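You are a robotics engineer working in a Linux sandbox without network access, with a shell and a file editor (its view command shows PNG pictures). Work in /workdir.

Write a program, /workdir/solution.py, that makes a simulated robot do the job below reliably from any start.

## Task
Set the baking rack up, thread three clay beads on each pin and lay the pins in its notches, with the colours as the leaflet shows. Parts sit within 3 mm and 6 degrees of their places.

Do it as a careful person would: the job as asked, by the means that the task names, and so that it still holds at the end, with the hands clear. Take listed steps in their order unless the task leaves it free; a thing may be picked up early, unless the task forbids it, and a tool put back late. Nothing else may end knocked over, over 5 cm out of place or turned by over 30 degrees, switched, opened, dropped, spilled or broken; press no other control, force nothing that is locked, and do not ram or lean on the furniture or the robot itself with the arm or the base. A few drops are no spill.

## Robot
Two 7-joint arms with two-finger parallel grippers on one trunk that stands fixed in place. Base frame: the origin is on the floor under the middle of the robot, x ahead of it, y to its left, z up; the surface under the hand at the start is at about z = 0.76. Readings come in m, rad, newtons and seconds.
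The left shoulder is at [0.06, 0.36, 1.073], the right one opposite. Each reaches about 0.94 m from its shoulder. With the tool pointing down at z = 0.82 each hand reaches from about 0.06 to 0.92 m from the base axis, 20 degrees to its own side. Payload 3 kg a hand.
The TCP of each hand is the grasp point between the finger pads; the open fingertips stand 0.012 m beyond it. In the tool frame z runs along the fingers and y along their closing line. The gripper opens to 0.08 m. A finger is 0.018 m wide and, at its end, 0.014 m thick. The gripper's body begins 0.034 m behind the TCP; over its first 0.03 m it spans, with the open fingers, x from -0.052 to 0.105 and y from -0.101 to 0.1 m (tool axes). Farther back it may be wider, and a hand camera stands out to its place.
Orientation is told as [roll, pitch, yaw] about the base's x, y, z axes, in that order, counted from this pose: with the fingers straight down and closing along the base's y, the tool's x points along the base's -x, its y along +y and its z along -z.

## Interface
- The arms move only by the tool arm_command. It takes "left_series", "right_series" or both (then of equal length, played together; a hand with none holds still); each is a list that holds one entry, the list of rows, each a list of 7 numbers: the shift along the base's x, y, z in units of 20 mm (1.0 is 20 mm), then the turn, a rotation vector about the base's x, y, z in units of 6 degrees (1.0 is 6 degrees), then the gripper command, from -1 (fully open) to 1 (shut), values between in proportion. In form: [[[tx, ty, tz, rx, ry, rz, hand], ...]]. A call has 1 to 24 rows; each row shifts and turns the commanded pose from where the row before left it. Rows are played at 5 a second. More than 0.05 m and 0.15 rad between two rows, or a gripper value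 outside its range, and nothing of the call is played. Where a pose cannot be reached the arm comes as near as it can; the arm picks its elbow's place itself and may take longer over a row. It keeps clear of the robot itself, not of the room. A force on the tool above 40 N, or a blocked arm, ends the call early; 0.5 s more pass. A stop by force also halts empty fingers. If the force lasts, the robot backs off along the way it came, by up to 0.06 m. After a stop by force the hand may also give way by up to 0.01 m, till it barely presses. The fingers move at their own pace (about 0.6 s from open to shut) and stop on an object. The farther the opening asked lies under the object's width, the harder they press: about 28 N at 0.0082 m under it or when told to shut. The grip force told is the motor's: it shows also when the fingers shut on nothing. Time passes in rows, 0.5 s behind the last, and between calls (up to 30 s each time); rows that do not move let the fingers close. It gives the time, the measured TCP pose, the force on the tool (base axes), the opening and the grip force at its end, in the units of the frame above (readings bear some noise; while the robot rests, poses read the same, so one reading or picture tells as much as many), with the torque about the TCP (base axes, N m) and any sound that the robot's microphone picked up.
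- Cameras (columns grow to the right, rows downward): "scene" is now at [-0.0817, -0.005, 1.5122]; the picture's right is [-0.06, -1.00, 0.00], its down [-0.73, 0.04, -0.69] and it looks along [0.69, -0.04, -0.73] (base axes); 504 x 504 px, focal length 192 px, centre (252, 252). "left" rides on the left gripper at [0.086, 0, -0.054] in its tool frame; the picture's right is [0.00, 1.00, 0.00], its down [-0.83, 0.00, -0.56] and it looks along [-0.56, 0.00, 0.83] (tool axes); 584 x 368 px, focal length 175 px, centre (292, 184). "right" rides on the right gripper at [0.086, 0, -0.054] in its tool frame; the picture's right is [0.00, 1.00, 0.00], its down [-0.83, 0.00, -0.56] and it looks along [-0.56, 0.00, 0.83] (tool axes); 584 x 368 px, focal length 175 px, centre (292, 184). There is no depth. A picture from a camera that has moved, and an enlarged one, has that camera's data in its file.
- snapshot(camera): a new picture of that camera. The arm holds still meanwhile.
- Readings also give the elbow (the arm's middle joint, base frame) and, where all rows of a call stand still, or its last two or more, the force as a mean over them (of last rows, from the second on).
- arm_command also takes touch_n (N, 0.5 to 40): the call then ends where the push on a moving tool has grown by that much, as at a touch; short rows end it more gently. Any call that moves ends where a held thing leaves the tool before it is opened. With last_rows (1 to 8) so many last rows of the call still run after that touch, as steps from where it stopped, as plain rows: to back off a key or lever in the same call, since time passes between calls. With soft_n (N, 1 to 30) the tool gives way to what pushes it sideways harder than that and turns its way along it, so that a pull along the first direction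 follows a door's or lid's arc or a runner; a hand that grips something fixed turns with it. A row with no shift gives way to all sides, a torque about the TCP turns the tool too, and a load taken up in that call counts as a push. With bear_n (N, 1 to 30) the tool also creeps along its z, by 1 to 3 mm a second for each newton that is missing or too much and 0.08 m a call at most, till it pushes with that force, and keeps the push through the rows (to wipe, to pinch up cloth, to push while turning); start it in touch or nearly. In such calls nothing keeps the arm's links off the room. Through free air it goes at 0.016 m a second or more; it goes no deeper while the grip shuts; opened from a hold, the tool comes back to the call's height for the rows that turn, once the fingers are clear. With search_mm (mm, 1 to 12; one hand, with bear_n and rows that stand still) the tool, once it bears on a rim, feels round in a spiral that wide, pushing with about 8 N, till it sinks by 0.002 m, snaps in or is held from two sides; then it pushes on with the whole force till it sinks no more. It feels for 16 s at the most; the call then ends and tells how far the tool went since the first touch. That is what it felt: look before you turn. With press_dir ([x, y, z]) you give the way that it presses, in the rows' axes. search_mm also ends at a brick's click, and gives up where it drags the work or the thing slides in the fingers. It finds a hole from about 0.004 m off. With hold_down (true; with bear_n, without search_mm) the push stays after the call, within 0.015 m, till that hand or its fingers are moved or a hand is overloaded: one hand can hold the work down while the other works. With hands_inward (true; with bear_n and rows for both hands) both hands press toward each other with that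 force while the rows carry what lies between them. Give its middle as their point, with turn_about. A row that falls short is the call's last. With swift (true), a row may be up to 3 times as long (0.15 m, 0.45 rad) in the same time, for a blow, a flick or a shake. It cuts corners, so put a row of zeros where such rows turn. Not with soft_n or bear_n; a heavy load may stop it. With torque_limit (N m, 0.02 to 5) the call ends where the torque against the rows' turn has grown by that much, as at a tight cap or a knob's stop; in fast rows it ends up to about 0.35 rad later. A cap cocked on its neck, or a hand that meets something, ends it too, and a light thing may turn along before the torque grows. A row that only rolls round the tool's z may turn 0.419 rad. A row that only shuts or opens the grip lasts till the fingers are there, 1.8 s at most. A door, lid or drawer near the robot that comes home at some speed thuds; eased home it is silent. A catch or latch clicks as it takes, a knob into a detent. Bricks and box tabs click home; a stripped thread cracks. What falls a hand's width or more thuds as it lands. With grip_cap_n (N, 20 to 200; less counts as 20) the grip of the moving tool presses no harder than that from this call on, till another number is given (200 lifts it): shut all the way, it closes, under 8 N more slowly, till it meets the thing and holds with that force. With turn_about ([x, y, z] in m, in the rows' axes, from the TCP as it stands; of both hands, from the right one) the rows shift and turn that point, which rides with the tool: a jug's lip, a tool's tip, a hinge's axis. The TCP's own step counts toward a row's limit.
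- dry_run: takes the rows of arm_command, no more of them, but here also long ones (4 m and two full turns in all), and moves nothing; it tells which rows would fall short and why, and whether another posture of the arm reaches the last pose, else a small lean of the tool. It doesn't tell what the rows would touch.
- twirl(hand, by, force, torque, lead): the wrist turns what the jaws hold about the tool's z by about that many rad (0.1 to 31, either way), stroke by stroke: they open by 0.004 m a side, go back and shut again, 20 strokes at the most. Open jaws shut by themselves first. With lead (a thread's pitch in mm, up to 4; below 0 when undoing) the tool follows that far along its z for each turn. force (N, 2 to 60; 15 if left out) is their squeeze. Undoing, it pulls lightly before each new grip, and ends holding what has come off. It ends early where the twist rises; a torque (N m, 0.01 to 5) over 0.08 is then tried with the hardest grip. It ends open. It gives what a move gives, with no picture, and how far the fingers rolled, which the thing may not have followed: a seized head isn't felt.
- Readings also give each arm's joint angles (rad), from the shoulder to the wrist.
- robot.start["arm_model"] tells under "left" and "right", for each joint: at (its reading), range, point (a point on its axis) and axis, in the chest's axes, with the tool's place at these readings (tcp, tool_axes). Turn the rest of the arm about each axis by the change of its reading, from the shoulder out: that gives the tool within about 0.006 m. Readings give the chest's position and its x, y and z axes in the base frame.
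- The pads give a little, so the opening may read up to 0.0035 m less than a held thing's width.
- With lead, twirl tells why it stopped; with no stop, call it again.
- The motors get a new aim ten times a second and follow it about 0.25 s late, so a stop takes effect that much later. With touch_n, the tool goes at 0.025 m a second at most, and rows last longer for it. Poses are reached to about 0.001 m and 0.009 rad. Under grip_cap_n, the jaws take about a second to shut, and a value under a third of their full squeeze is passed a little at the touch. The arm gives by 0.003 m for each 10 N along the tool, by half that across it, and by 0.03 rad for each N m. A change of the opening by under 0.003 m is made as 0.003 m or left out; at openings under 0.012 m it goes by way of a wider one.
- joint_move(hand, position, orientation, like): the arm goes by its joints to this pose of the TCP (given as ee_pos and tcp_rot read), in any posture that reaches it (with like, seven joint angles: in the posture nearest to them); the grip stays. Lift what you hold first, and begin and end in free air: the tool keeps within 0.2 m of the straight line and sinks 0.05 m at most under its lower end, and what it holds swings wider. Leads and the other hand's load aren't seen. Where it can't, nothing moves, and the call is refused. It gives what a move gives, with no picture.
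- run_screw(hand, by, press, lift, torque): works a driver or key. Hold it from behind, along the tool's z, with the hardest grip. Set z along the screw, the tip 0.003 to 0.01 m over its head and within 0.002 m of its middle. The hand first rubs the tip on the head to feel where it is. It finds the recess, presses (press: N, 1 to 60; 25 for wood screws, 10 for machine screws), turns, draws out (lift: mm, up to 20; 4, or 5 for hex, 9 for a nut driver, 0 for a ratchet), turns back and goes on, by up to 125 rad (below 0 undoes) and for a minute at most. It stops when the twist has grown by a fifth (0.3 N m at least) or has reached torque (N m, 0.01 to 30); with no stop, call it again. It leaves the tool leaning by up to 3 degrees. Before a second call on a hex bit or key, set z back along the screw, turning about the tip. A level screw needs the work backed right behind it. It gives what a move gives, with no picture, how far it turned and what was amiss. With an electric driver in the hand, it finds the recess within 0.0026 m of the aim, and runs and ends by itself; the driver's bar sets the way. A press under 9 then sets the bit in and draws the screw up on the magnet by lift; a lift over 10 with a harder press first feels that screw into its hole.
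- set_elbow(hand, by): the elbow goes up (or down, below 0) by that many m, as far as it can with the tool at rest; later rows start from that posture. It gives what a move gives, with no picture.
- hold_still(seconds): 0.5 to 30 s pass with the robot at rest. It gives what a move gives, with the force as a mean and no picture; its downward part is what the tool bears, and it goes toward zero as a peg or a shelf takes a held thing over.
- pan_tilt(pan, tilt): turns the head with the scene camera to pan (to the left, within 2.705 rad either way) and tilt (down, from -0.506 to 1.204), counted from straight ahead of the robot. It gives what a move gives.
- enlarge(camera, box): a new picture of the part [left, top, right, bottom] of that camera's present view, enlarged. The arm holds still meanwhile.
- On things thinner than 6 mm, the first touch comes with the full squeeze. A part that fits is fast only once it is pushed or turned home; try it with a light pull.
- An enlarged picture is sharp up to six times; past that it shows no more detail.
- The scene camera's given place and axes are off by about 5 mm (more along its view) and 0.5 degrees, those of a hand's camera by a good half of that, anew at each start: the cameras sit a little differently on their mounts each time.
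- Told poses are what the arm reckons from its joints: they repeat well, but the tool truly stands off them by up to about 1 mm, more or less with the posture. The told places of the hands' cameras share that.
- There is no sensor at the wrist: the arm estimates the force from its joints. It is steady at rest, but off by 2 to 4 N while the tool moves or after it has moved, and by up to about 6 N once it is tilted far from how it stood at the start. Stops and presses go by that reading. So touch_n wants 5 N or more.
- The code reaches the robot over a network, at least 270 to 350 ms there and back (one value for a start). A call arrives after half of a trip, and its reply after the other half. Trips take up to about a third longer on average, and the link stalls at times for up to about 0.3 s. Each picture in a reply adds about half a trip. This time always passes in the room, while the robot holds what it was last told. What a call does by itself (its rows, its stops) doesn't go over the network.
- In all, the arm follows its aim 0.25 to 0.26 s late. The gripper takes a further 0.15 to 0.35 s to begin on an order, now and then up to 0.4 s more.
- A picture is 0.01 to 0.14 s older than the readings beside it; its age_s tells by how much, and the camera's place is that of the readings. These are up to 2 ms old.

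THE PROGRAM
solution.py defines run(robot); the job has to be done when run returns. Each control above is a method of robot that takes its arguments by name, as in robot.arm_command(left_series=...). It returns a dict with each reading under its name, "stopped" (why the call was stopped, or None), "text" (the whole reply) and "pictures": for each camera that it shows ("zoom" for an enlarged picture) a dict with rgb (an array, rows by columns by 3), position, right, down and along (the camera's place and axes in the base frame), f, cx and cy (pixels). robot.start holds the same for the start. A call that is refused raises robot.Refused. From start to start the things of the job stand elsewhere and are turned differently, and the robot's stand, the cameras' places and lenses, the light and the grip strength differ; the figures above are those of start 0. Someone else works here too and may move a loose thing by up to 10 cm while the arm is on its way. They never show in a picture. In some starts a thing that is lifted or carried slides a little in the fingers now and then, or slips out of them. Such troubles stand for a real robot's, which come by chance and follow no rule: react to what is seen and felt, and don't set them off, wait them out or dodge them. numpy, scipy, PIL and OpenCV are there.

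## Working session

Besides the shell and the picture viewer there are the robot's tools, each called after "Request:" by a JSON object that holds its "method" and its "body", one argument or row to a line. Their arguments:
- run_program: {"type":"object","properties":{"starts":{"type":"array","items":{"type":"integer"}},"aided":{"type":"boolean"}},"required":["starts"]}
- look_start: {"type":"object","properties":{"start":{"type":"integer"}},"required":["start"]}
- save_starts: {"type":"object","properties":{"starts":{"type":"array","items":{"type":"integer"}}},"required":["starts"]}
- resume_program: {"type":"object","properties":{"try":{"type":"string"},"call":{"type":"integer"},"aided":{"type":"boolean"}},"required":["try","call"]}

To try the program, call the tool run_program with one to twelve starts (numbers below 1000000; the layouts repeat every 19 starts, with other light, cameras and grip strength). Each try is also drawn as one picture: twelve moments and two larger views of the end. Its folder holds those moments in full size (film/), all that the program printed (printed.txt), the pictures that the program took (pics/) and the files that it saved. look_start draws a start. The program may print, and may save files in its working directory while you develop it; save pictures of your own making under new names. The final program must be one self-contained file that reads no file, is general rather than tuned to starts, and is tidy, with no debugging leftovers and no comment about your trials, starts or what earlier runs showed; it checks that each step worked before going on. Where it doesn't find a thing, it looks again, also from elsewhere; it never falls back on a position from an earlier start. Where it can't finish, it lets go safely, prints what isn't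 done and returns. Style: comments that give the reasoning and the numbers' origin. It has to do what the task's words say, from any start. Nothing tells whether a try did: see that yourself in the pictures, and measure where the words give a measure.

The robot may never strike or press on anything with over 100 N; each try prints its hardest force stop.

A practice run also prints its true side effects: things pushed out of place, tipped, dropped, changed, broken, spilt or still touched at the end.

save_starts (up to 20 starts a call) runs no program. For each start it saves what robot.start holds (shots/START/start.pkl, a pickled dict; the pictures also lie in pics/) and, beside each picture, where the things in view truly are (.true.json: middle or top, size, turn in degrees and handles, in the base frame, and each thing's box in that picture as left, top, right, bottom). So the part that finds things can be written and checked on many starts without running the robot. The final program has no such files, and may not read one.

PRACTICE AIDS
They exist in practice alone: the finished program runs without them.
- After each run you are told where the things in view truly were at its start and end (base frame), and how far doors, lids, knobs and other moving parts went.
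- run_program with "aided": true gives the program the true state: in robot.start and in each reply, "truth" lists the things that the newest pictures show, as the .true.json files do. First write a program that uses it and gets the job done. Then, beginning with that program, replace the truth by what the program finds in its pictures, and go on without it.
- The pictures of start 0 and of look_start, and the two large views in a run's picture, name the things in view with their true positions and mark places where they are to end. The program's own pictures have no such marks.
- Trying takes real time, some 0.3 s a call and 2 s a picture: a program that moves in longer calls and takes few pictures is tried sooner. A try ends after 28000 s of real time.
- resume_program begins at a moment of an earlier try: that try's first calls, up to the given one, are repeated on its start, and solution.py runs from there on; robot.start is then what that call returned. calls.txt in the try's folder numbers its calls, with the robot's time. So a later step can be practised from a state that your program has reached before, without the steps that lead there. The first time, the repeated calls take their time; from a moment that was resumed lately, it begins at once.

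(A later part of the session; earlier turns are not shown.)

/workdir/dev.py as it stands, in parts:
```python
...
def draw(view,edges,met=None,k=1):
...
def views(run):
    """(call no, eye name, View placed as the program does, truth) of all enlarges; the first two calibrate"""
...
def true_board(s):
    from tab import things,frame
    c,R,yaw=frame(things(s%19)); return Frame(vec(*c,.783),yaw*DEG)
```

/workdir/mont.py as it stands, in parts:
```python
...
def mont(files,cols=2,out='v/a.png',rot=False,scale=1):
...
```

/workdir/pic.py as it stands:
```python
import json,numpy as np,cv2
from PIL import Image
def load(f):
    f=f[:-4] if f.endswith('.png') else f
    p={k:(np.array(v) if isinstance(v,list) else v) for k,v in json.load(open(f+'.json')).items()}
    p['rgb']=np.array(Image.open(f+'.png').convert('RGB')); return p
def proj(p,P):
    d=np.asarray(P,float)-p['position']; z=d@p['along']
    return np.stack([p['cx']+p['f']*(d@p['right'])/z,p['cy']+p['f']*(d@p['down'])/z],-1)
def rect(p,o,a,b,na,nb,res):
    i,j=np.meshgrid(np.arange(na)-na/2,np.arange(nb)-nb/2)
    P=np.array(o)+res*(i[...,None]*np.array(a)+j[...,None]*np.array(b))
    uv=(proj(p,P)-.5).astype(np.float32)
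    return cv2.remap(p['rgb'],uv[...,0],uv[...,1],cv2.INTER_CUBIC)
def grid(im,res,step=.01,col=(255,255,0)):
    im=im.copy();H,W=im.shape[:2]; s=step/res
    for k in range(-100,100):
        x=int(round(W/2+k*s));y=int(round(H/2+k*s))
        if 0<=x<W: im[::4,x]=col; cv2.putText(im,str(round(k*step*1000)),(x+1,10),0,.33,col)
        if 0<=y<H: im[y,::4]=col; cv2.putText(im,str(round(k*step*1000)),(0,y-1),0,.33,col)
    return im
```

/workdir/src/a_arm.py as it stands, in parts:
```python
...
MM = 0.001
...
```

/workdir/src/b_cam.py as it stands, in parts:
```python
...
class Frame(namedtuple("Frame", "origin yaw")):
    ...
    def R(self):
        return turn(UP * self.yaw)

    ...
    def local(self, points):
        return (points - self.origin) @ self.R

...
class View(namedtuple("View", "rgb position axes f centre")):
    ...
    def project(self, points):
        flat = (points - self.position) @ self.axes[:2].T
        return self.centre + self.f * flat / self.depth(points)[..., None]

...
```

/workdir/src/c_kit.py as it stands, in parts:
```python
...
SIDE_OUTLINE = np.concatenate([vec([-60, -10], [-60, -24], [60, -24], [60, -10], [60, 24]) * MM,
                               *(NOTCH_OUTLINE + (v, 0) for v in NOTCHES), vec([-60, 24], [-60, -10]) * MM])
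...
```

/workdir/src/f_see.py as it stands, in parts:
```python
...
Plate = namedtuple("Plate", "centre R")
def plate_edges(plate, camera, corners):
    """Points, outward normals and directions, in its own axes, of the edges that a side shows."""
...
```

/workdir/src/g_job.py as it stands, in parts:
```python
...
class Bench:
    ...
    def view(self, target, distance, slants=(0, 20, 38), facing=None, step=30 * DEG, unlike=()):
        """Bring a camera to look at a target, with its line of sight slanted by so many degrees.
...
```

Request:
{"method": "run_program", "body": {
  "starts": [0,1,2,3,7,10],
  "aided": true
}}

```text
start 0: the program ran to its end; ended at 801 s after 340 calls; force stops 0; side effects: none; picture: runs/028_start0/film.png
truly, at the start (base frame, m): notched rack side middle [0.813, 0.198, 0.797], turned -135.0 degrees; notched rack side middle [0.785, 0.17, 0.797], turned -135.0 degrees; bead pin middle [0.686, 0.163, 0.835], turned -135.0 degrees; clay bead middle [0.407, -0.013, 0.779], turned -52.0 degrees; clay bead middle [0.459, 0.106, 0.77], turned -134.0 degrees; clay bead middle [0.573, 0.172, 0.779], turned -41.0 degrees; bead pin middle [0.732, 0.117, 0.835], turned -135.0 degrees; clay bead middle [0.513, -0.226, 0.779], turned 22.0 degrees; clay bead middle [0.39, -0.24, 0.77], turned -61.0 degrees; clay bead middle [0.43, -0.072, 0.779], turned -17.0 degrees; bead pin middle [0.778, 0.071, 0.835], turned -135.0 degrees; clay bead middle [0.51, 0.148, 0.77], turned -9.0 degrees; clay bead middle [0.598, -0.094, 0.779], turned 1.0 degrees; clay bead middle [0.527, -0.169, 0.779], turned 157.0 degrees; baking rack base middle [0.651, 0.0, 0.776], turned -135.0 degrees; bead board middle [0.622, 0.028,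 0.775], turned -135.0 degrees
truly, at the end (base frame, m): notched rack side middle [0.678, 0.027, 0.797], turned -135.0 degrees; notched rack side middle [0.691, 0.058, 0.781], turned -135.0 degrees; bead pin middle [0.686, 0.163, 0.835], turned -135.0 degrees; clay bead middle [0.407, -0.013, 0.779], turned -52.0 degrees; clay bead middle [0.459, 0.106, 0.77], turned -134.0 degrees; clay bead middle [0.573, 0.172, 0.779], turned -41.0 degrees; bead pin middle [0.732, 0.117, 0.835], turned -135.0 degrees; clay bead middle [0.513, -0.226, 0.779], turned 22.0 degrees; clay bead middle [0.43, -0.072, 0.779], turned -17.0 degrees; bead pin middle [0.778, 0.071, 0.835], turned -135.0 degrees; clay bead middle [0.51, 0.148, 0.77], turned -9.0 degrees; clay bead middle [0.598, -0.094, 0.779], turned 1.0 degrees; clay bead middle [0.527, -0.169, 0.779], turned 157.0 degrees; kitchen scale tare button middle [0.445, -0.805, 0.929], slid to -0.0 (shut 0.0, open 0.002)
truly, parts that move: kitchen scale tare button slides from 0 (shut) to 2 (open) mm: -0 at the start, -0 to -0 on the way, -0 at the end
Trying again: the left hand's fingers are empty.
mounted 0 116.3
Trying again: the left hand's fingers are empty.
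Trying again: no hand can get at the fallen side.
Trying again: no hand can get at the fallen side.
Trying again: no hand can get at the fallen side.
Trying again: no hand can get at the fallen side.
Trying again: no hand can get at the fallen side.
Trying again: no hand can get at the fallen side.
Trying again: no hand can get at the fallen side.
Trying again: no hand can get at the fallen side.
Trying again: no hand can get at the fallen side.
Trying again: no hand can get at the fallen side.
Trying again: no hand can get at the fallen side.
Trying again: no hand can get at the fallen side.
Trying again: no hand can get at the fallen side.
FAILED 1 a step keeps failing

start 1: the program ran to its end; ended at 960 s after 443 calls; force stops 0; side effects: none; picture: runs/028_start1/film.png
truly, at the start (base frame, m): notched rack side middle [0.635, 0.265, 0.797], turned -90.0 degrees; notched rack side middle [0.635, 0.225, 0.797], turned -90.0 degrees; bead pin middle [0.57, 0.15, 0.835], turned -90.0 degrees; clay bead middle [0.448, -0.086, 0.77], turned 68.0 degrees; clay bead middle [0.583, -0.247, 0.779], turned -13.0 degrees; clay bead middle [0.553, -0.056, 0.779], turned 36.0 degrees; bead pin middle [0.635, 0.15, 0.835], turned -90.0 degrees; clay bead middle [0.506, 0.018, 0.779], turned -9.0 degrees; clay bead middle [0.509, -0.236, 0.779], turned 46.0 degrees; clay bead middle [0.508, -0.068, 0.779], turned -38.0 degrees; bead pin middle [0.7, 0.15, 0.835], turned -90.0 degrees; clay bead middle [0.776, -0.299, 0.77], turned -49.0 degrees; clay bead middle [0.631, -0.224, 0.779], turned -76.0 degrees; clay bead middle [0.635, -0.113, 0.779], turned 73.0 degrees; bead board middle [0.62, 0.01, 0.775], turned -90.0 degrees; baking rack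 base middle [0.66, 0.01, 0.776], turned -90.0 degrees
truly, at the end (base frame, m): notched rack side middle [0.67, 0.247, 0.807], turned -91.0 degrees; notched rack side middle [0.635, 0.225, 0.797], turned -90.0 degrees; bead pin middle [0.57, 0.15, 0.835], turned -90.0 degrees; clay bead middle [0.448, -0.086, 0.77], turned 68.0 degrees; clay bead middle [0.583, -0.247, 0.779], turned -13.0 degrees; clay bead middle [0.553, -0.056, 0.779], turned 36.0 degrees; bead pin middle [0.635, 0.15, 0.835], turned -90.0 degrees; clay bead middle [0.506, 0.018, 0.779], turned -9.0 degrees; clay bead middle [0.509, -0.236, 0.779], turned 46.0 degrees; clay bead middle [0.508, -0.068, 0.779], turned -38.0 degrees; bead pin middle [0.7, 0.15, 0.835], turned -90.0 degrees; clay bead middle [0.776, -0.299, 0.77], turned -49.0 degrees; clay bead middle [0.631, -0.224, 0.779], turned -76.0 degrees; clay bead middle [0.635, -0.113, 0.779], turned 73.0 degrees
Trying again: the left hand's fingers are empty.
Trying again: no hand can get at the fallen side.
Trying again: no hand can get at the fallen side.
Trying again: no hand can get at the fallen side.
Trying again: no hand can get at the fallen side.
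Trying again: no hand can get at the fallen side.
Trying again: the left hand's fingers are empty.
Trying again: no hand can get at the fallen side.
Trying again: no hand can get at the fallen side.
Trying again: no hand can get at the fallen side.
Trying again: the right hand's fingers are empty.
Trying again: no hand can get at the fallen side.
FAILED 0 a step keeps failing

start 2: the program ran to its end; ended at 727 s after 322 calls; force stops 0; side effects: none; picture: runs/028_start2/film.png
truly, at the start (base frame, m): notched rack side middle [0.485, 0.615, 0.797], turned -90.0 degrees; notched rack side middle [0.485, 0.575, 0.797], turned -90.0 degrees; bead pin middle [0.42, 0.5, 0.835], turned -90.0 degrees; clay bead middle [0.362, 0.432, 0.779], turned 54.0 degrees; clay bead middle [0.422, 0.273, 0.779], turned 84.0 degrees; clay bead middle [0.306, 0.272, 0.77], turned 167.0 degrees; bead pin middle [0.485, 0.5, 0.835], turned -90.0 degrees; clay bead middle [0.361, 0.309, 0.779], turned 23.0 degrees; clay bead middle [0.5, 0.114, 0.779], turned -38.0 degrees; clay bead middle [0.59, 0.07, 0.779], turned 62.0 degrees; bead pin middle [0.55, 0.5, 0.835], turned -90.0 degrees; clay bead middle [0.544, 0.461, 0.779], turned 144.0 degrees; clay bead middle [0.445, 0.098, 0.779], turned -109.0 degrees; clay bead middle [0.497, 0.065, 0.779], turned 75.0 degrees; bead board middle [0.47, 0.36, 0.775], turned -90.0 degrees; baking rack base middle [0.51, 0.36, 0.776], turned -90.0 degrees
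truly, at the end (base frame, m): notched rack side middle [0.51, 0.443, 0.779], turned 89.0 degrees; notched rack side middle [0.485, 0.575, 0.797], turned -90.0 degrees; bead pin middle [0.42, 0.5, 0.835], turned -90.0 degrees; clay bead middle [0.362, 0.432, 0.779], turned 54.0 degrees; clay bead middle [0.422, 0.273, 0.779], turned 84.0 degrees; clay bead middle [0.306, 0.272, 0.77], turned 167.0 degrees; bead pin middle [0.485, 0.5, 0.835], turned -90.0 degrees; clay bead middle [0.361, 0.309, 0.779], turned 23.0 degrees; clay bead middle [0.5, 0.114, 0.779], turned -38.0 degrees; clay bead middle [0.59, 0.07, 0.779], turned 62.0 degrees; bead pin middle [0.55, 0.5, 0.835], turned -90.0 degrees; clay bead middle [0.552, 0.47, 0.78], turned 164.0 degrees; clay bead middle [0.445, 0.098, 0.779], turned -109.0 degrees; clay bead middle [0.497, 0.065, 0.779], turned 75.0 degrees
Trying again: the left hand's fingers are empty.
Trying again: no hand can get at the fallen side.
Trying again: no hand can get at the fallen side.
Trying again: no hand can get at the fallen side.
Trying again: no hand can get at the fallen side.
Trying again: no hand can get at the fallen side.
Trying again: no hand can get at the fallen side.
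Trying again: no hand can get at the fallen side.
Trying again: no hand can get at the fallen side.
Trying again: no hand can get at the fallen side.
Trying again: no hand can get at the fallen side.
Trying again: no hand can get at the fallen side.
Trying again: no hand can get at the fallen side.
Trying again: no hand can get at the fallen side.
FAILED 0 a step keeps failing

start 3: the program ran to its end; ended at 941 s after 433 calls; force stops 0; side effects: none; picture: runs/028_start3/film.png
truly, at the start (base frame, m): notched rack side middle [0.884, 0.198, 0.797], turned -135.0 degrees; notched rack side middle [0.856, 0.17, 0.797], turned -135.0 degrees; bead pin middle [0.757, 0.163, 0.835], turned -135.0 degrees; clay bead middle [0.797, 0.171, 0.779], turned 51.0 degrees; clay bead middle [0.622, 0.05, 0.779], turned 28.0 degrees; clay bead middle [0.359, -0.135, 0.77], turned 168.0 degrees; bead pin middle [0.803, 0.117, 0.835], turned -135.0 degrees; clay bead middle [0.487, -0.237, 0.77], turned -97.0 degrees; clay bead middle [0.405, -0.013, 0.77], turned 55.0 degrees; clay bead middle [0.535, -0.073, 0.779], turned -9.0 degrees; bead pin middle [0.849, 0.071, 0.835], turned -135.0 degrees; clay bead middle [0.71, 0.129, 0.779], turned 24.0 degrees; clay bead middle [0.518, 0.101, 0.77], turned -168.0 degrees; clay bead middle [0.541, 0.036, 0.779], turned -5.0 degrees; baking rack base middle [0.721, 0.0, 0.776], turned -135.0 degrees; bead rack leaflet middle [0.867, -0.204, 0.893], turned -132.0 degrees
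truly, at the end (base frame, m): notched rack side middle [0.819, -0.02, 0.782], turned -45.0 degrees; notched rack side middle [0.856, 0.17, 0.797], turned -135.0 degrees; bead pin middle [0.757, 0.163, 0.835], turned -135.0 degrees; clay bead middle [0.797, 0.171, 0.779], turned 51.0 degrees; clay bead middle [0.622, 0.05, 0.779], turned 28.0 degrees; clay bead middle [0.359, -0.135, 0.77], turned 168.0 degrees; bead pin middle [0.803, 0.117, 0.835], turned -135.0 degrees; clay bead middle [0.487, -0.237, 0.77], turned -97.0 degrees; clay bead middle [0.405, -0.013, 0.77], turned 55.0 degrees; clay bead middle [0.535, -0.073, 0.779], turned -9.0 degrees; bead pin middle [0.849, 0.071, 0.835], turned -135.0 degrees; clay bead middle [0.71, 0.129, 0.779], turned 24.0 degrees; clay bead middle [0.518, 0.101, 0.77], turned -168.0 degrees; clay bead middle [0.541, 0.036, 0.779], turned -5.0 degrees
Trying again: the left hand's fingers are empty.
Trying again: no hand can get at the fallen side.
Trying again: no hand can get at the fallen side.
Trying again: no hand can get at the fallen side.
Trying again: no hand can get at the fallen side.
Trying again: no hand can get at the fallen side.
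Trying again: no hand can get at the fallen side.
Trying again: no hand can get at the fallen side.
Trying again: no hand can get at the fallen side.
Trying again: no hand can get at the fallen side.
Trying again: no hand can get at the fallen side.
Trying again: no hand can get at the fallen side.
FAILED 0 a step keeps failing

start 7: the program ran to its end; ended at 720 s after 314 calls; force stops 0; side effects: none; picture: runs/028_start7/film.png
truly, at the start (base frame, m): notched rack side middle [0.849, 0.092, 0.797], turned -135.0 degrees; notched rack side middle [0.82, 0.064, 0.797], turned -135.0 degrees; bead pin middle [0.721, 0.057, 0.835], turned -135.0 degrees; clay bead middle [0.614, 0.075, 0.779], turned 169.0 degrees; clay bead middle [0.619, 0.01, 0.779], turned 24.0 degrees; clay bead middle [0.382, -0.174, 0.779], turned 41.0 degrees; bead pin middle [0.767, 0.011, 0.835], turned -135.0 degrees; clay bead middle [0.544, 0.005, 0.779], turned -15.0 degrees; clay bead middle [0.508, -0.025, 0.779], turned 35.0 degrees; clay bead middle [0.547, -0.206, 0.779], turned 98.0 degrees; bead pin middle [0.813, -0.035, 0.835], turned -135.0 degrees; clay bead middle [0.518, -0.278, 0.779], turned -59.0 degrees; clay bead middle [0.613, -0.242, 0.779], turned -86.0 degrees; bead rack leaflet middle [0.825, -0.302, 0.893], turned -133.0 degrees; burnt clay offcut middle [0.647, -0.541, 0.764], turned -83.0 degrees; burnt clay offcut middle [0.686, -0.53, 0.766], turned -135.0 degrees
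truly, at the end (base frame, m): notched rack side middle [0.791, -0.091, 0.771], turned -11.0 degrees; notched rack side middle [0.82, 0.064, 0.797], turned -135.0 degrees; bead pin middle [0.721, 0.057, 0.835], turned -135.0 degrees; clay bead middle [0.614, 0.075, 0.779], turned 169.0 degrees; clay bead middle [0.619, 0.01, 0.779], turned 24.0 degrees; clay bead middle [0.382, -0.174, 0.779], turned 41.0 degrees; bead pin middle [0.767, 0.011, 0.835], turned -135.0 degrees; clay bead middle [0.544, 0.005, 0.779], turned -15.0 degrees; clay bead middle [0.508, -0.025, 0.779], turned 35.0 degrees; clay bead middle [0.547, -0.206, 0.779], turned 98.0 degrees; bead pin middle [0.813, -0.035, 0.835], turned -135.0 degrees; clay bead middle [0.518, -0.279, 0.779], turned -59.0 degrees; clay bead middle [0.613, -0.242, 0.779], turned -86.0 degrees
Trying again: the left hand's fingers are empty.
Trying again: no hand can get at the fallen side.
Trying again: no hand can get at the fallen side.
Trying again: no hand can get at the fallen side.
Trying again: no hand can get at the fallen side.
Trying again: no hand can get at the fallen side.
Trying again: no hand can get at the fallen side.
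Trying again: no hand can get at the fallen side.
Trying again: no hand can get at the fallen side.
Trying again: no hand can get at the fallen side.
Trying again: no hand can get at the fallen side.
Trying again: no hand can get at the fallen side.
Trying again: no hand can get at the fallen side.
FAILED 0 a step keeps failing

start 10: the program ran to its end; ended at 721 s after 352 calls; force stops 0; side effects: none; picture: runs/028_start10/film.png
truly, at the start (base frame, m): notched rack side middle [0.585, 0.315, 0.797], turned -90.0 degrees; notched rack side middle [0.585, 0.275, 0.797], turned -90.0 degrees; bead pin middle [0.52, 0.2, 0.835], turned -90.0 degrees; clay bead middle [0.449, -0.071, 0.779], turned 25.0 degrees; clay bead middle [0.616, -0.231, 0.779], turned 174.0 degrees; clay bead middle [0.428, 0.142, 0.779], turned -118.0 degrees; bead pin middle [0.585, 0.2, 0.835], turned -90.0 degrees; clay bead middle [0.425, 0.093, 0.779], turned 162.0 degrees; clay bead middle [0.473, -0.017, 0.779], turned -140.0 degrees; clay bead middle [0.45, -0.293, 0.77], turned 64.0 degrees; bead pin middle [0.65, 0.2, 0.835], turned -90.0 degrees; clay bead middle [0.56, -0.225, 0.779], turned -141.0 degrees; clay bead middle [0.487, 0.115, 0.779], turned 55.0 degrees; clay bead middle [0.733, -0.21, 0.77], turned 90.0 degrees; baking rack base middle [0.61, 0.06, 0.776], turned -90.0 degrees; bead board middle [0.57, 0.06, 0.775], turned -90.0 degrees
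truly, at the end (base frame, m): notched rack side middle [0.613, 0.056, 0.785], turned -178.0 degrees; notched rack side middle [0.585, 0.275, 0.797], turned -90.0 degrees; bead pin middle [0.52, 0.2, 0.835], turned -90.0 degrees; clay bead middle [0.449, -0.071, 0.779], turned 25.0 degrees; clay bead middle [0.616, -0.231, 0.779], turned 174.0 degrees; clay bead middle [0.428, 0.142, 0.779], turned -118.0 degrees; bead pin middle [0.585, 0.2, 0.835], turned -90.0 degrees; clay bead middle [0.425, 0.093, 0.779], turned 162.0 degrees; clay bead middle [0.473, -0.017, 0.779], turned -140.0 degrees; clay bead middle [0.45, -0.293, 0.77], turned 64.0 degrees; bead pin middle [0.65, 0.2, 0.835], turned -90.0 degrees; clay bead middle [0.56, -0.225, 0.779], turned -141.0 degrees; clay bead middle [0.487, 0.115, 0.779], turned 55.0 degrees; clay bead middle [0.733, -0.21, 0.77], turned 90.0 degrees
Trying again: the left hand's fingers are empty.
Trying again: no hand can get at the fallen side.
Trying again: no hand can get at the fallen side.
Trying again: no hand can get at the fallen side.
Trying again: no hand can get at the fallen side.
Trying again: the right hand's fingers are empty.
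Trying again: the right hand's fingers are empty.
Trying again: no hand can get at the fallen side.
Trying again: no hand can get at the fallen side.
Trying again: no hand can get at the fallen side.
FAILED 0 a step keeps failing
```

```bash
cd /workdir; for s in 0 1 2; do echo "== $s"; grep -v -E "bead fit|pin fit|side fit|base fit|untwist|  in hand|thread tilt|  dry|shape|board fit|leaflet|  base " runs/028_start$s/dbg.txt | cut -c1-170 | awk '!/no hand can get/ || c++<2' | head -24; done
```

```text
== 0
  side 0 at [-0.4 -0.4 -0.2] [ 0.2  1.1 -0.2]
side 0 0 left 0 0 [-39.   8.  20.]
DROP 13 16 call 52
TROUBLE the left hand's fingers are empty 89.8 [-0.039  0.007  0.113]
  side 0 at [ 0.6  0.2 -1.3] [ 0.1 -0.   0.2]
TRUTH [([-39.0, -0.0, 14.0], 0), ([-215.0, -26.0, 14.0], 0)]
  side 1 at [-0.2 -0.3 -1. ] [-0.3 -1.   0.1]
side 1 1 left 0 0 [39. 32. 20.]
DROP 6 17 call 88
TROUBLE the left hand's fingers are empty 153.8 [-0.034  0.024  0.239]
  loose side [-68.4 -12.5  -3.2] [[-0.41, 0.0, 0.91], [-0.0, -1.0, -0.0], [0.91, -0.0, 0.41]]
TROUBLE no hand can get at the fallen side 317.7 [-0.143 -0.198  0.192]
  loose side [-68.3 -12.7  -3.2] [[-0.42, -0.0, 0.91], [0.0, -1.0, -0.0], [0.91, -0.0, 0.42]]
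TROUBLE no hand can get at the fallen side 349.2 [-0.08  -0.011  0.126]
  loose side [-68.7 -13.7  -3.5] [[-0.53, -0.0, 0.85], [0.0, -1.0, 0.0], [0.85, 0.0, 0.53]]
  loose side [-68.3 -12.6  -3.5] [[-0.42, -0.0, 0.91], [0.0, -1.0, -0.0], [0.91, -0.0, 0.42]]
  loose side [-68.3 -12.4  -3.3] [[-0.41, 0.0, 0.91], [-0.01, -1.0, 0.0], [0.91, -0.0, 0.41]]
  loose side [-68.7 -13.9  -3.2] [[-0.53, -0.01, 0.85], [0.01, -1.0, -0.0], [0.85, 0.0, 0.53]]
  miss 3.6 0.2
  loose side [-68.1 -13.   -3.4] [[-0.42, -0.0, 0.91], [-0.0, -1.0, -0.0], [0.91, -0.0, 0.42]]
  loose side [-68.7 -13.5  -3.4] [[-0.53, -0.0, 0.85], [0.0, -1.0, 0.0], [0.85, 0.0, 0.53]]
  loose side [-68.1 -12.5  -3.4] [[-0.42, -0.0, 0.91], [-0.0, -1.0, -0.0], [0.91, -0.0, 0.42]]
  loose side [-68.1 -13.1  -3.5] [[-0.42, -0.01, 0.91], [0.0, -1.0, -0.01], [0.91, -0.0, 0.42]]
  loose side [-68.7 -13.7  -3.5] [[-0.54, -0.01, 0.84], [0.01, -1.0, -0.0], [0.84, 0.0, 0.54]]
== 1
  side 0 at [-1.5  2.2 -0.7] [-0.2  0.1  0.1]
side 0 0 left 0 0 [-38.   7.  20.]
DROP 3 16 call 66
TROUBLE the left hand's fingers are empty 128.2 [-0.184 -0.008  0.24 ]
  loose side [-237.9  -24.2   23.3] [[1.0, -0.01, 0.01], [0.01, 1.0, -0.0], [-0.01, 0.0, 1.0]]
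push left 0 [ 0. 45.  0.]
  loose side [-278.8  -28.8   -0.4] [[0.88, 0.0, 0.47], [-0.01, 1.0, 0.02], [-0.47, -0.02, 0.88]]
  miss 3.5 0.4
TROUBLE no hand can get at the fallen side 385.2 [-0.2   -0.231  0.19 ]
  loose side [-277.5  -42.8    0.7] [[0.95, 0.0, -0.3], [-0.0, 1.0, 0.0], [0.3, -0.0, 0.95]]
TROUBLE no hand can get at the fallen side 420.6 [-0.274 -0.038  0.128]
  miss 3.2 0.3
  loose side [-241.7  -26.8  -18.9] [[-0.78, -0.0, -0.62], [-0.0, -1.0, 0.0], [-0.62, 0.0, 0.78]]
  loose side [-217.7  -26.3  -13.6] [[0.87, 0.0, -0.5], [-0.0, 1.0, 0.0], [0.5, -0.0, 0.87]]
  miss 3.7 0.3
  loose side [-249.5  -28.4  -13.4] [[-0.89, -0.0, -0.45], [0.0, -1.0, 0.0], [-0.45, -0.0, 0.89]]
  loose side [-246.5  -42.8   48.2] [[-0.87, -0.0, 0.5], [0.02, 1.0, 0.04], [-0.5, 0.04, -0.87]]
edge grasp left 0 None
TROUBLE the left hand's fingers are empty 615.8 [-0.248 -0.097  0.031]
  loose side [-262.1  -28.8  -32.2] [[0.88, 0.0, 0.48], [-0.0, 1.0, 0.0], [-0.48, -0.0, 0.88]]
  loose side [-276.8  -44.7    4. ] [[0.87, 0.0, -0.5], [-0.0, 1.0, -0.0], [0.5, 0.0, 0.87]]
  loose side [-252.   -28.7  -29.3] [[0.72, 0.0, 0.69], [-0.0, 1.0, 0.0], [-0.69, -0.0, 0.72]]
  loose side [-255.2  -50.     7.6] [[-1.0, 0.0, 0.02], [-0.0, -1.0, -0.02], [0.02, -0.02, 1.0]]
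side 0 0 right -8 -7 [-38. -52.  20.]
== 2
  side 0 at [ 0.7 -1.5 -1.1] [-0.5 -0.4 -0.5]
side 0 0 left 0 0 [-39.   7.  20.]
DROP 11 16 call 52
TROUBLE the left hand's fingers are empty 83.6 [-0.038  0.008  0.115]
  loose side [-82.1  -1.4  -5.4] [[-0.26, -0.0, 0.96], [0.05, 1.0, 0.02], [-0.96, 0.05, -0.26]]
TROUBLE no hand can get at the fallen side 156.3 [-0.168 -0.11   0.19 ]
  loose side [-82.6  -1.2  -5.1] [[-0.26, -0.0, 0.97], [0.05, 1.0, 0.02], [-0.96, 0.06, -0.26]]
TROUBLE no hand can get at the fallen side 200.4 [-0.094 -0.003  0.124]
  loose side [-82.2  -1.8  -5.1] [[-0.27, 0.01, 0.96], [0.06, 1.0, 0.01], [-0.96, 0.06, -0.27]]
  loose side [-82.7  -1.7  -5.3] [[-0.26, -0.01, 0.97], [0.05, 1.0, 0.02], [-0.96, 0.05, -0.26]]
  loose side [-82.1  -1.2  -5.3] [[-0.27, 0.01, 0.96], [0.06, 1.0, 0.01], [-0.96, 0.06, -0.27]]
  loose side [-82.3  -1.3  -5.3] [[-0.26, -0.0, 0.97], [0.05, 1.0, 0.02], [-0.96, 0.05, -0.26]]
  loose side [-82.3  -1.4  -5.1] [[-0.27, 0.01, 0.96], [0.05, 1.0, 0.01], [-0.96, 0.05, -0.27]]
  loose side [-82.5  -1.3  -5.5] [[-0.26, 0.01, 0.97], [0.06, 1.0, 0.01], [-0.96, 0.06, -0.26]]
  loose side [-82.4  -1.5  -5.1] [[-0.27, 0.01, 0.96], [0.06, 1.0, 0.01], [-0.96, 0.06, -0.27]]
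  loose side [-82.5  -1.6  -5.2] [[-0.26, 0.01, 0.97], [0.06, 1.0, 0.01], [-0.96, 0.06, -0.26]]
  loose side [-82.3  -1.2  -4.8] [[-0.27, 0.01, 0.96], [0.05, 1.0, 0.01], [-0.96, 0.05, -0.27]]
  loose side [-82.6  -1.6  -5.4] [[-0.26, 0.0, 0.97], [0.05, 1.0, 0.01], [-0.97, 0.06, -0.26]]
  loose side [-82.   -1.3  -5.4] [[-0.27, 0.01, 0.96], [0.06, 1.0, 0.01], [-0.96, 0.06, -0.27]]
TRUTH [([-83.0, -2.0, -4.0], 107), ([-215.0, -27.0, 14.0], 0)]
```

```bash
cd /workdir && for s in 3 7 10; do echo "== $s"; grep -v -E "bead fit|pin fit|side fit|base fit|untwist|  in hand|thread tilt|  dry|shape|board fit|leaflet|  base " runs/028_start$s/dbg.txt | cut -c1-170 | awk '!/no hand can get/ || c++<2' | head -24; done; cat mont.py; cat t_truth.py
```

```text
== 3
  side 0 at [-0.7 -0.1 -0.9] [ 0.3  0.1 -0.3]
side 0 0 left 0 0 [-38. -52.  20.]
DROP 13 16 call 54
TROUBLE the left hand's fingers are empty 98.6 [-0.038 -0.053  0.114]
  loose side [-58.7  10.    0.9] [[-0.01, -0.0, 1.0], [0.02, 1.0, 0.0], [-1.0, 0.02, -0.01]]
  miss 3.1 0.7
push left 30 [ 1. 35.  0.]
  loose side [-56.7  42.4  -0.1] [[0.01, -0.02, 1.0], [0.02, 1.0, 0.02], [-1.0, 0.02, 0.01]]
TROUBLE no hand can get at the fallen side 289.1 [-0.061  0.03   0.131]
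  loose side [-57.9  41.4   0.7] [[-0.01, -0.02, 1.0], [0.04, 1.0, 0.02], [-1.0, 0.04, -0.0]]
TROUBLE no hand can get at the fallen side 312.4 [-0.05   0.032  0.129]
  loose side [-56.4  43.1  -0.6] [[0.01, -0.01, 1.0], [0.02, 1.0, 0.01], [-1.0, 0.02, 0.01]]
  loose side [-57.8  41.8   0.7] [[-0.0, -0.01, 1.0], [0.03, 1.0, 0.01], [-1.0, 0.03, -0.0]]
push right -15 [ 1. 35.  0.]
  loose side [-79.   90.5 -32.8] [[1.0, 0.02, 0.08], [-0.0, 0.98, -0.21], [-0.08, 0.21, 0.97]]
  miss 3.7 0.2
  loose side [-281.9  -28.   -29.3] [[-0.95, 0.0, 0.32], [0.01, -1.0, 0.02], [0.32, 0.02, 0.95]]
  loose side [-282.9  -28.1  -29.1] [[-0.93, 0.0, 0.35], [0.01, -1.0, 0.02], [0.35, 0.03, 0.93]]
  loose side [-276.   -27.6  -30.1] [[-1.0, 0.01, -0.03], [-0.02, -0.99, 0.1], [-0.03, 0.1, 0.99]]
  loose side [-265.1  -21.8   10.5] [[-0.85, 0.0, 0.52], [-0.0, 1.0, -0.01], [-0.52, -0.01, -0.85]]
  loose side [-240.8  -23.6  -25.2] [[-0.88, 0.0, -0.48], [0.01, -1.0, -0.02], [-0.48, -0.02, 0.88]]
  loose side [-270.2  -23.9  -27.1] [[-0.87, 0.0, 0.49], [-0.03, -1.0, -0.05], [0.49, -0.05, 0.87]]
  loose side [-250.9  -11.3  -30.8] [[-0.99, -0.0, -0.14], [-0.03, -0.98, 0.19], [-0.14, 0.19, 0.97]]
TRUTH [([-55.0, 83.0, -1.0], 90), ([-216.0, -25.0, 14.0], 0)]
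== 7
  side 0 at [ 1.3  0.3 -1.1] [ 0.3  0.4 -0.2]
side 0 0 left -7 -7 [-39. -52.  20.]
DROP 12 16 call 51
TROUBLE the left hand's fingers are empty 90.1 [-0.037 -0.051  0.115]
  loose side [-82.6  32.   -5.4] [[-0.25, 0.02, 0.97], [0.08, 1.0, -0.0], [-0.97, 0.08, -0.25]]
push right -15 [ 3. 35.  0.]
  loose side [-83.   63.4  -5.5] [[-0.4, 0.03, 0.92], [0.05, 1.0, -0.02], [-0.92, 0.04, -0.4]]
TROUBLE no hand can get at the fallen side 260.5 [-0.068  0.062  0.124]
  loose side [-84.4  63.6  -3.3] [[-0.6, 0.05, 0.8], [0.05, 1.0, -0.03], [-0.8, 0.03, -0.6]]
TROUBLE no hand can get at the fallen side 291.6 [-0.071  0.064  0.122]
  loose side [-83.9  63.8  -3.5] [[-0.58, 0.05, 0.82], [0.05, 1.0, -0.03], [-0.82, 0.03, -0.58]]
  miss 3.7 0.2
  miss 3.1 0.2
  loose side [-84.6  63.8  -3. ] [[-0.61, 0.05, 0.79], [0.05, 1.0, -0.02], [-0.79, 0.03, -0.62]]
  loose side [-85.2  64.   -1.4] [[-0.61, 0.05, 0.79], [0.05, 1.0, -0.03], [-0.79, 0.02, -0.61]]
  loose side [-85.   63.9  -2.1] [[-0.63, 0.06, 0.77], [0.05, 1.0, -0.03], [-0.77, 0.03, -0.63]]
  loose side [-84.7  63.8  -2.4] [[-0.59, 0.04, 0.8], [0.05, 1.0, -0.01], [-0.8, 0.03, -0.6]]
  miss 4.3 0.3
  loose side [-84.6  63.7  -2.7] [[-0.59, 0.05, 0.81], [0.05, 1.0, -0.03], [-0.81, 0.02, -0.59]]
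  loose side [-84.5  63.6  -3.4] [[-0.6, 0.05, 0.8], [0.05, 1.0, -0.03], [-0.8, 0.03, -0.6]]
  loose side [-83.7  63.8  -4. ] [[-0.55, 0.05, 0.83], [0.05, 1.0, -0.03], [-0.83, 0.03, -0.56]]
  miss 4.2 0.3
  loose side [-84.   63.6  -3.6] [[-0.57, 0.05, 0.82], [0.05, 1.0, -0.03], [-0.82, 0.03, -0.57]]
  loose side [-84.3  63.5  -3.8] [[-0.59, 0.05, 0.81], [0.05, 1.0, -0.03], [-0.81, 0.03, -0.59]]
== 10
  side 0 at [-0.7  0.9 -0.9] [-0.2 -0.1 -0.4]
side 0 0 left 0 0 [-38.   7.  20.]
DROP 9 16 call 55
TROUBLE the left hand's fingers are empty 92.3 [-0.04   0.009  0.178]
  loose side [-278.2  -27.5   -3.4] [[0.96, -0.0, 0.28], [0.0, 1.0, 0.0], [-0.28, -0.0, 0.96]]
TROUBLE no hand can get at the fallen side 172.1 [-0.134 -0.163  0.191]
  miss 3.3 0.1
  loose side [-265.1  -27.6   21.1] [[0.82, 0.01, -0.57], [-0.01, 1.0, 0.0], [0.57, 0.0, 0.82]]
push right -30 [-0. 35.  0.]
  loose side [-238.7  -31.9  -27. ] [[-0.83, 0.0, -0.55], [0.02, -1.0, -0.03], [-0.55, -0.03, 0.83]]
TROUBLE no hand can get at the fallen side 251.1 [-0.276  0.001  0.149]
  loose side [-276.8  -47.9    4.9] [[0.82, 0.0, -0.57], [-0.01, 1.0, -0.0], [0.57, 0.0, 0.82]]
  loose side [-244.7  -27.8  -14.7] [[-0.78, 0.0, -0.62], [-0.0, -1.0, -0.0], [-0.62, -0.0, 0.78]]
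  miss 4.1 0.3
  loose side [-248.4  -50.2   17.8] [[0.0, -0.02, 1.0], [-0.01, 1.0, 0.02], [-1.0, -0.01, 0.0]]
edge grasp right 25 (-66, array([36.,  2., 51.]))
TROUBLE the right hand's fingers are empty 393.8 [-0.248 -0.104  0.024]
  loose side [-245.7  -54.5   22.1] [[0.04, 0.02, 1.0], [-0.01, 1.0, -0.02], [-1.0, -0.01, 0.04]]
edge grasp right -15 (74, array([-40.,   3.,  52.]))
TROUBLE the right hand's fingers are empty 423.2 [-0.246 -0.108  0.028]
  loose side [-254.7  -16.7   28.3] [[-0.77, -0.01, 0.64], [-0.02, 1.0, -0.01], [-0.64, -0.02, -0.77]]
push left 15 [-1. 35.  0.]
  loose side [-269.6  -26.   -31.5] [[0.97, -0.0, 0.24], [-0.05, 0.98, 0.2], [-0.23, -0.2, 0.95]]
  loose side [-250.5  -38.4   33.6] [[0.76, 0.01, -0.65], [0.0, 1.0, 0.01], [0.65, -0.01, 0.76]]
import sys,numpy as np
from PIL import Image,ImageDraw
def mont(files,cols=2,out='v/a.png',rot=False,scale=1):
    ims=[Image.open(f).convert('RGB') if isinstance(f,str) else Image.fromarray(np.clip(np.nan_to_num(f),0,255).astype(np.uint8)).convert('RGB') for f in files]
    if rot: ims=[i.rotate(180) for i in ims]
    if scale!=1: ims=[i.resize((int(i.width*scale),int(i.height*scale)),Image.LANCZOS) for i in ims]
    w=max(i.width for i in ims);h=max(i.height for i in ims)
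    rows=-(-len(ims)//cols)
    g=Image.new('RGB',(w*cols,h*rows))
    d=ImageDraw.Draw(g)
    for k,i in enumerate(ims):
        g.paste(i,((k%cols)*w,(k//cols)*h))
        if isinstance(files[k],str): d.text(((k%cols)*w+3,(k//cols)*h+3),files[k].split('/')[-1][:-4],fill=(255,255,0))
    g.save(out)
if __name__=='__main__':
    a=sys.argv[1:]
    o={}
    while '=' in a[0]:
        k,v=a.pop(0).split('='); o[k]=v if k=='out' else eval(v)
    mont(a,**o)
import sys,pickle,numpy as np
run,name,a,b=sys.argv[1],sys.argv[2],float(sys.argv[3]),float(sys.argv[4])
log=pickle.load(open(run+'/log.pkl','rb')); last=None
for i,(n,kw,r) in enumerate(log):
    if 'time_s' in r and a<r['time_s']<b:
        k=[(t['centre'],t['tilt']) for t in r.get('truth',[]) if name in t['name']]
        print(i,r['time_s'],n[:7],k if k!=last else '', (r.get('stopped') or '')[:60]); last=k
```

```bash
cd /workdir && cat > t_fs.py <<'EOF'
from dev import *
import dev; dev._quiet=True
def fits(run):
    S={s.i:s for s in views(run)}
    for name,a,k,r in pickle.load(open(run+'/fits.pkl','rb')):
        if name=='fit_side' and len(a)>3 and r is not None:
            yield S[a[0][1][0]], Plate(*r[1])
if __name__=='__main__':
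    ims=[]
    for run,n in (('runs/028_start10',2),('runs/028_start1',4)):
        B=true_board(int(run.split('start')[1]))
        for s,pl in list(fits(run))[:n]:
            pts=pl.centre+plate_edges(pl,s.view.position,SIDE_OUTLINE)[0]@pl.R.T
            print(run,s.i,(B.local(pl.centre)/MM).round(),(B.local(s.view.position)/MM).round())
            ims.append(draw(s.view,[s.view.project(pts)]))
    mont(ims,cols=2)
EOF
python t_fs.py
```

```text
runs/028_start10 86 [-236.  -26.   36.] [-171.  -27.  264.]
runs/028_start10 89 [-277.  -29.   -3.] [-344.  -25.  186.]
runs/028_start1 97 [-239.  -29.   -2.] [-167.  -27.  262.]
runs/028_start1 105 [-237.  -26.   23.] [-133.  -26.  148.]
runs/028_start1 163 [-254.  -32.    2.] [-167.  -27.  262.]
runs/028_start1 166 [-278.  -31.   -0.] [-358.  -32.  154.]
```

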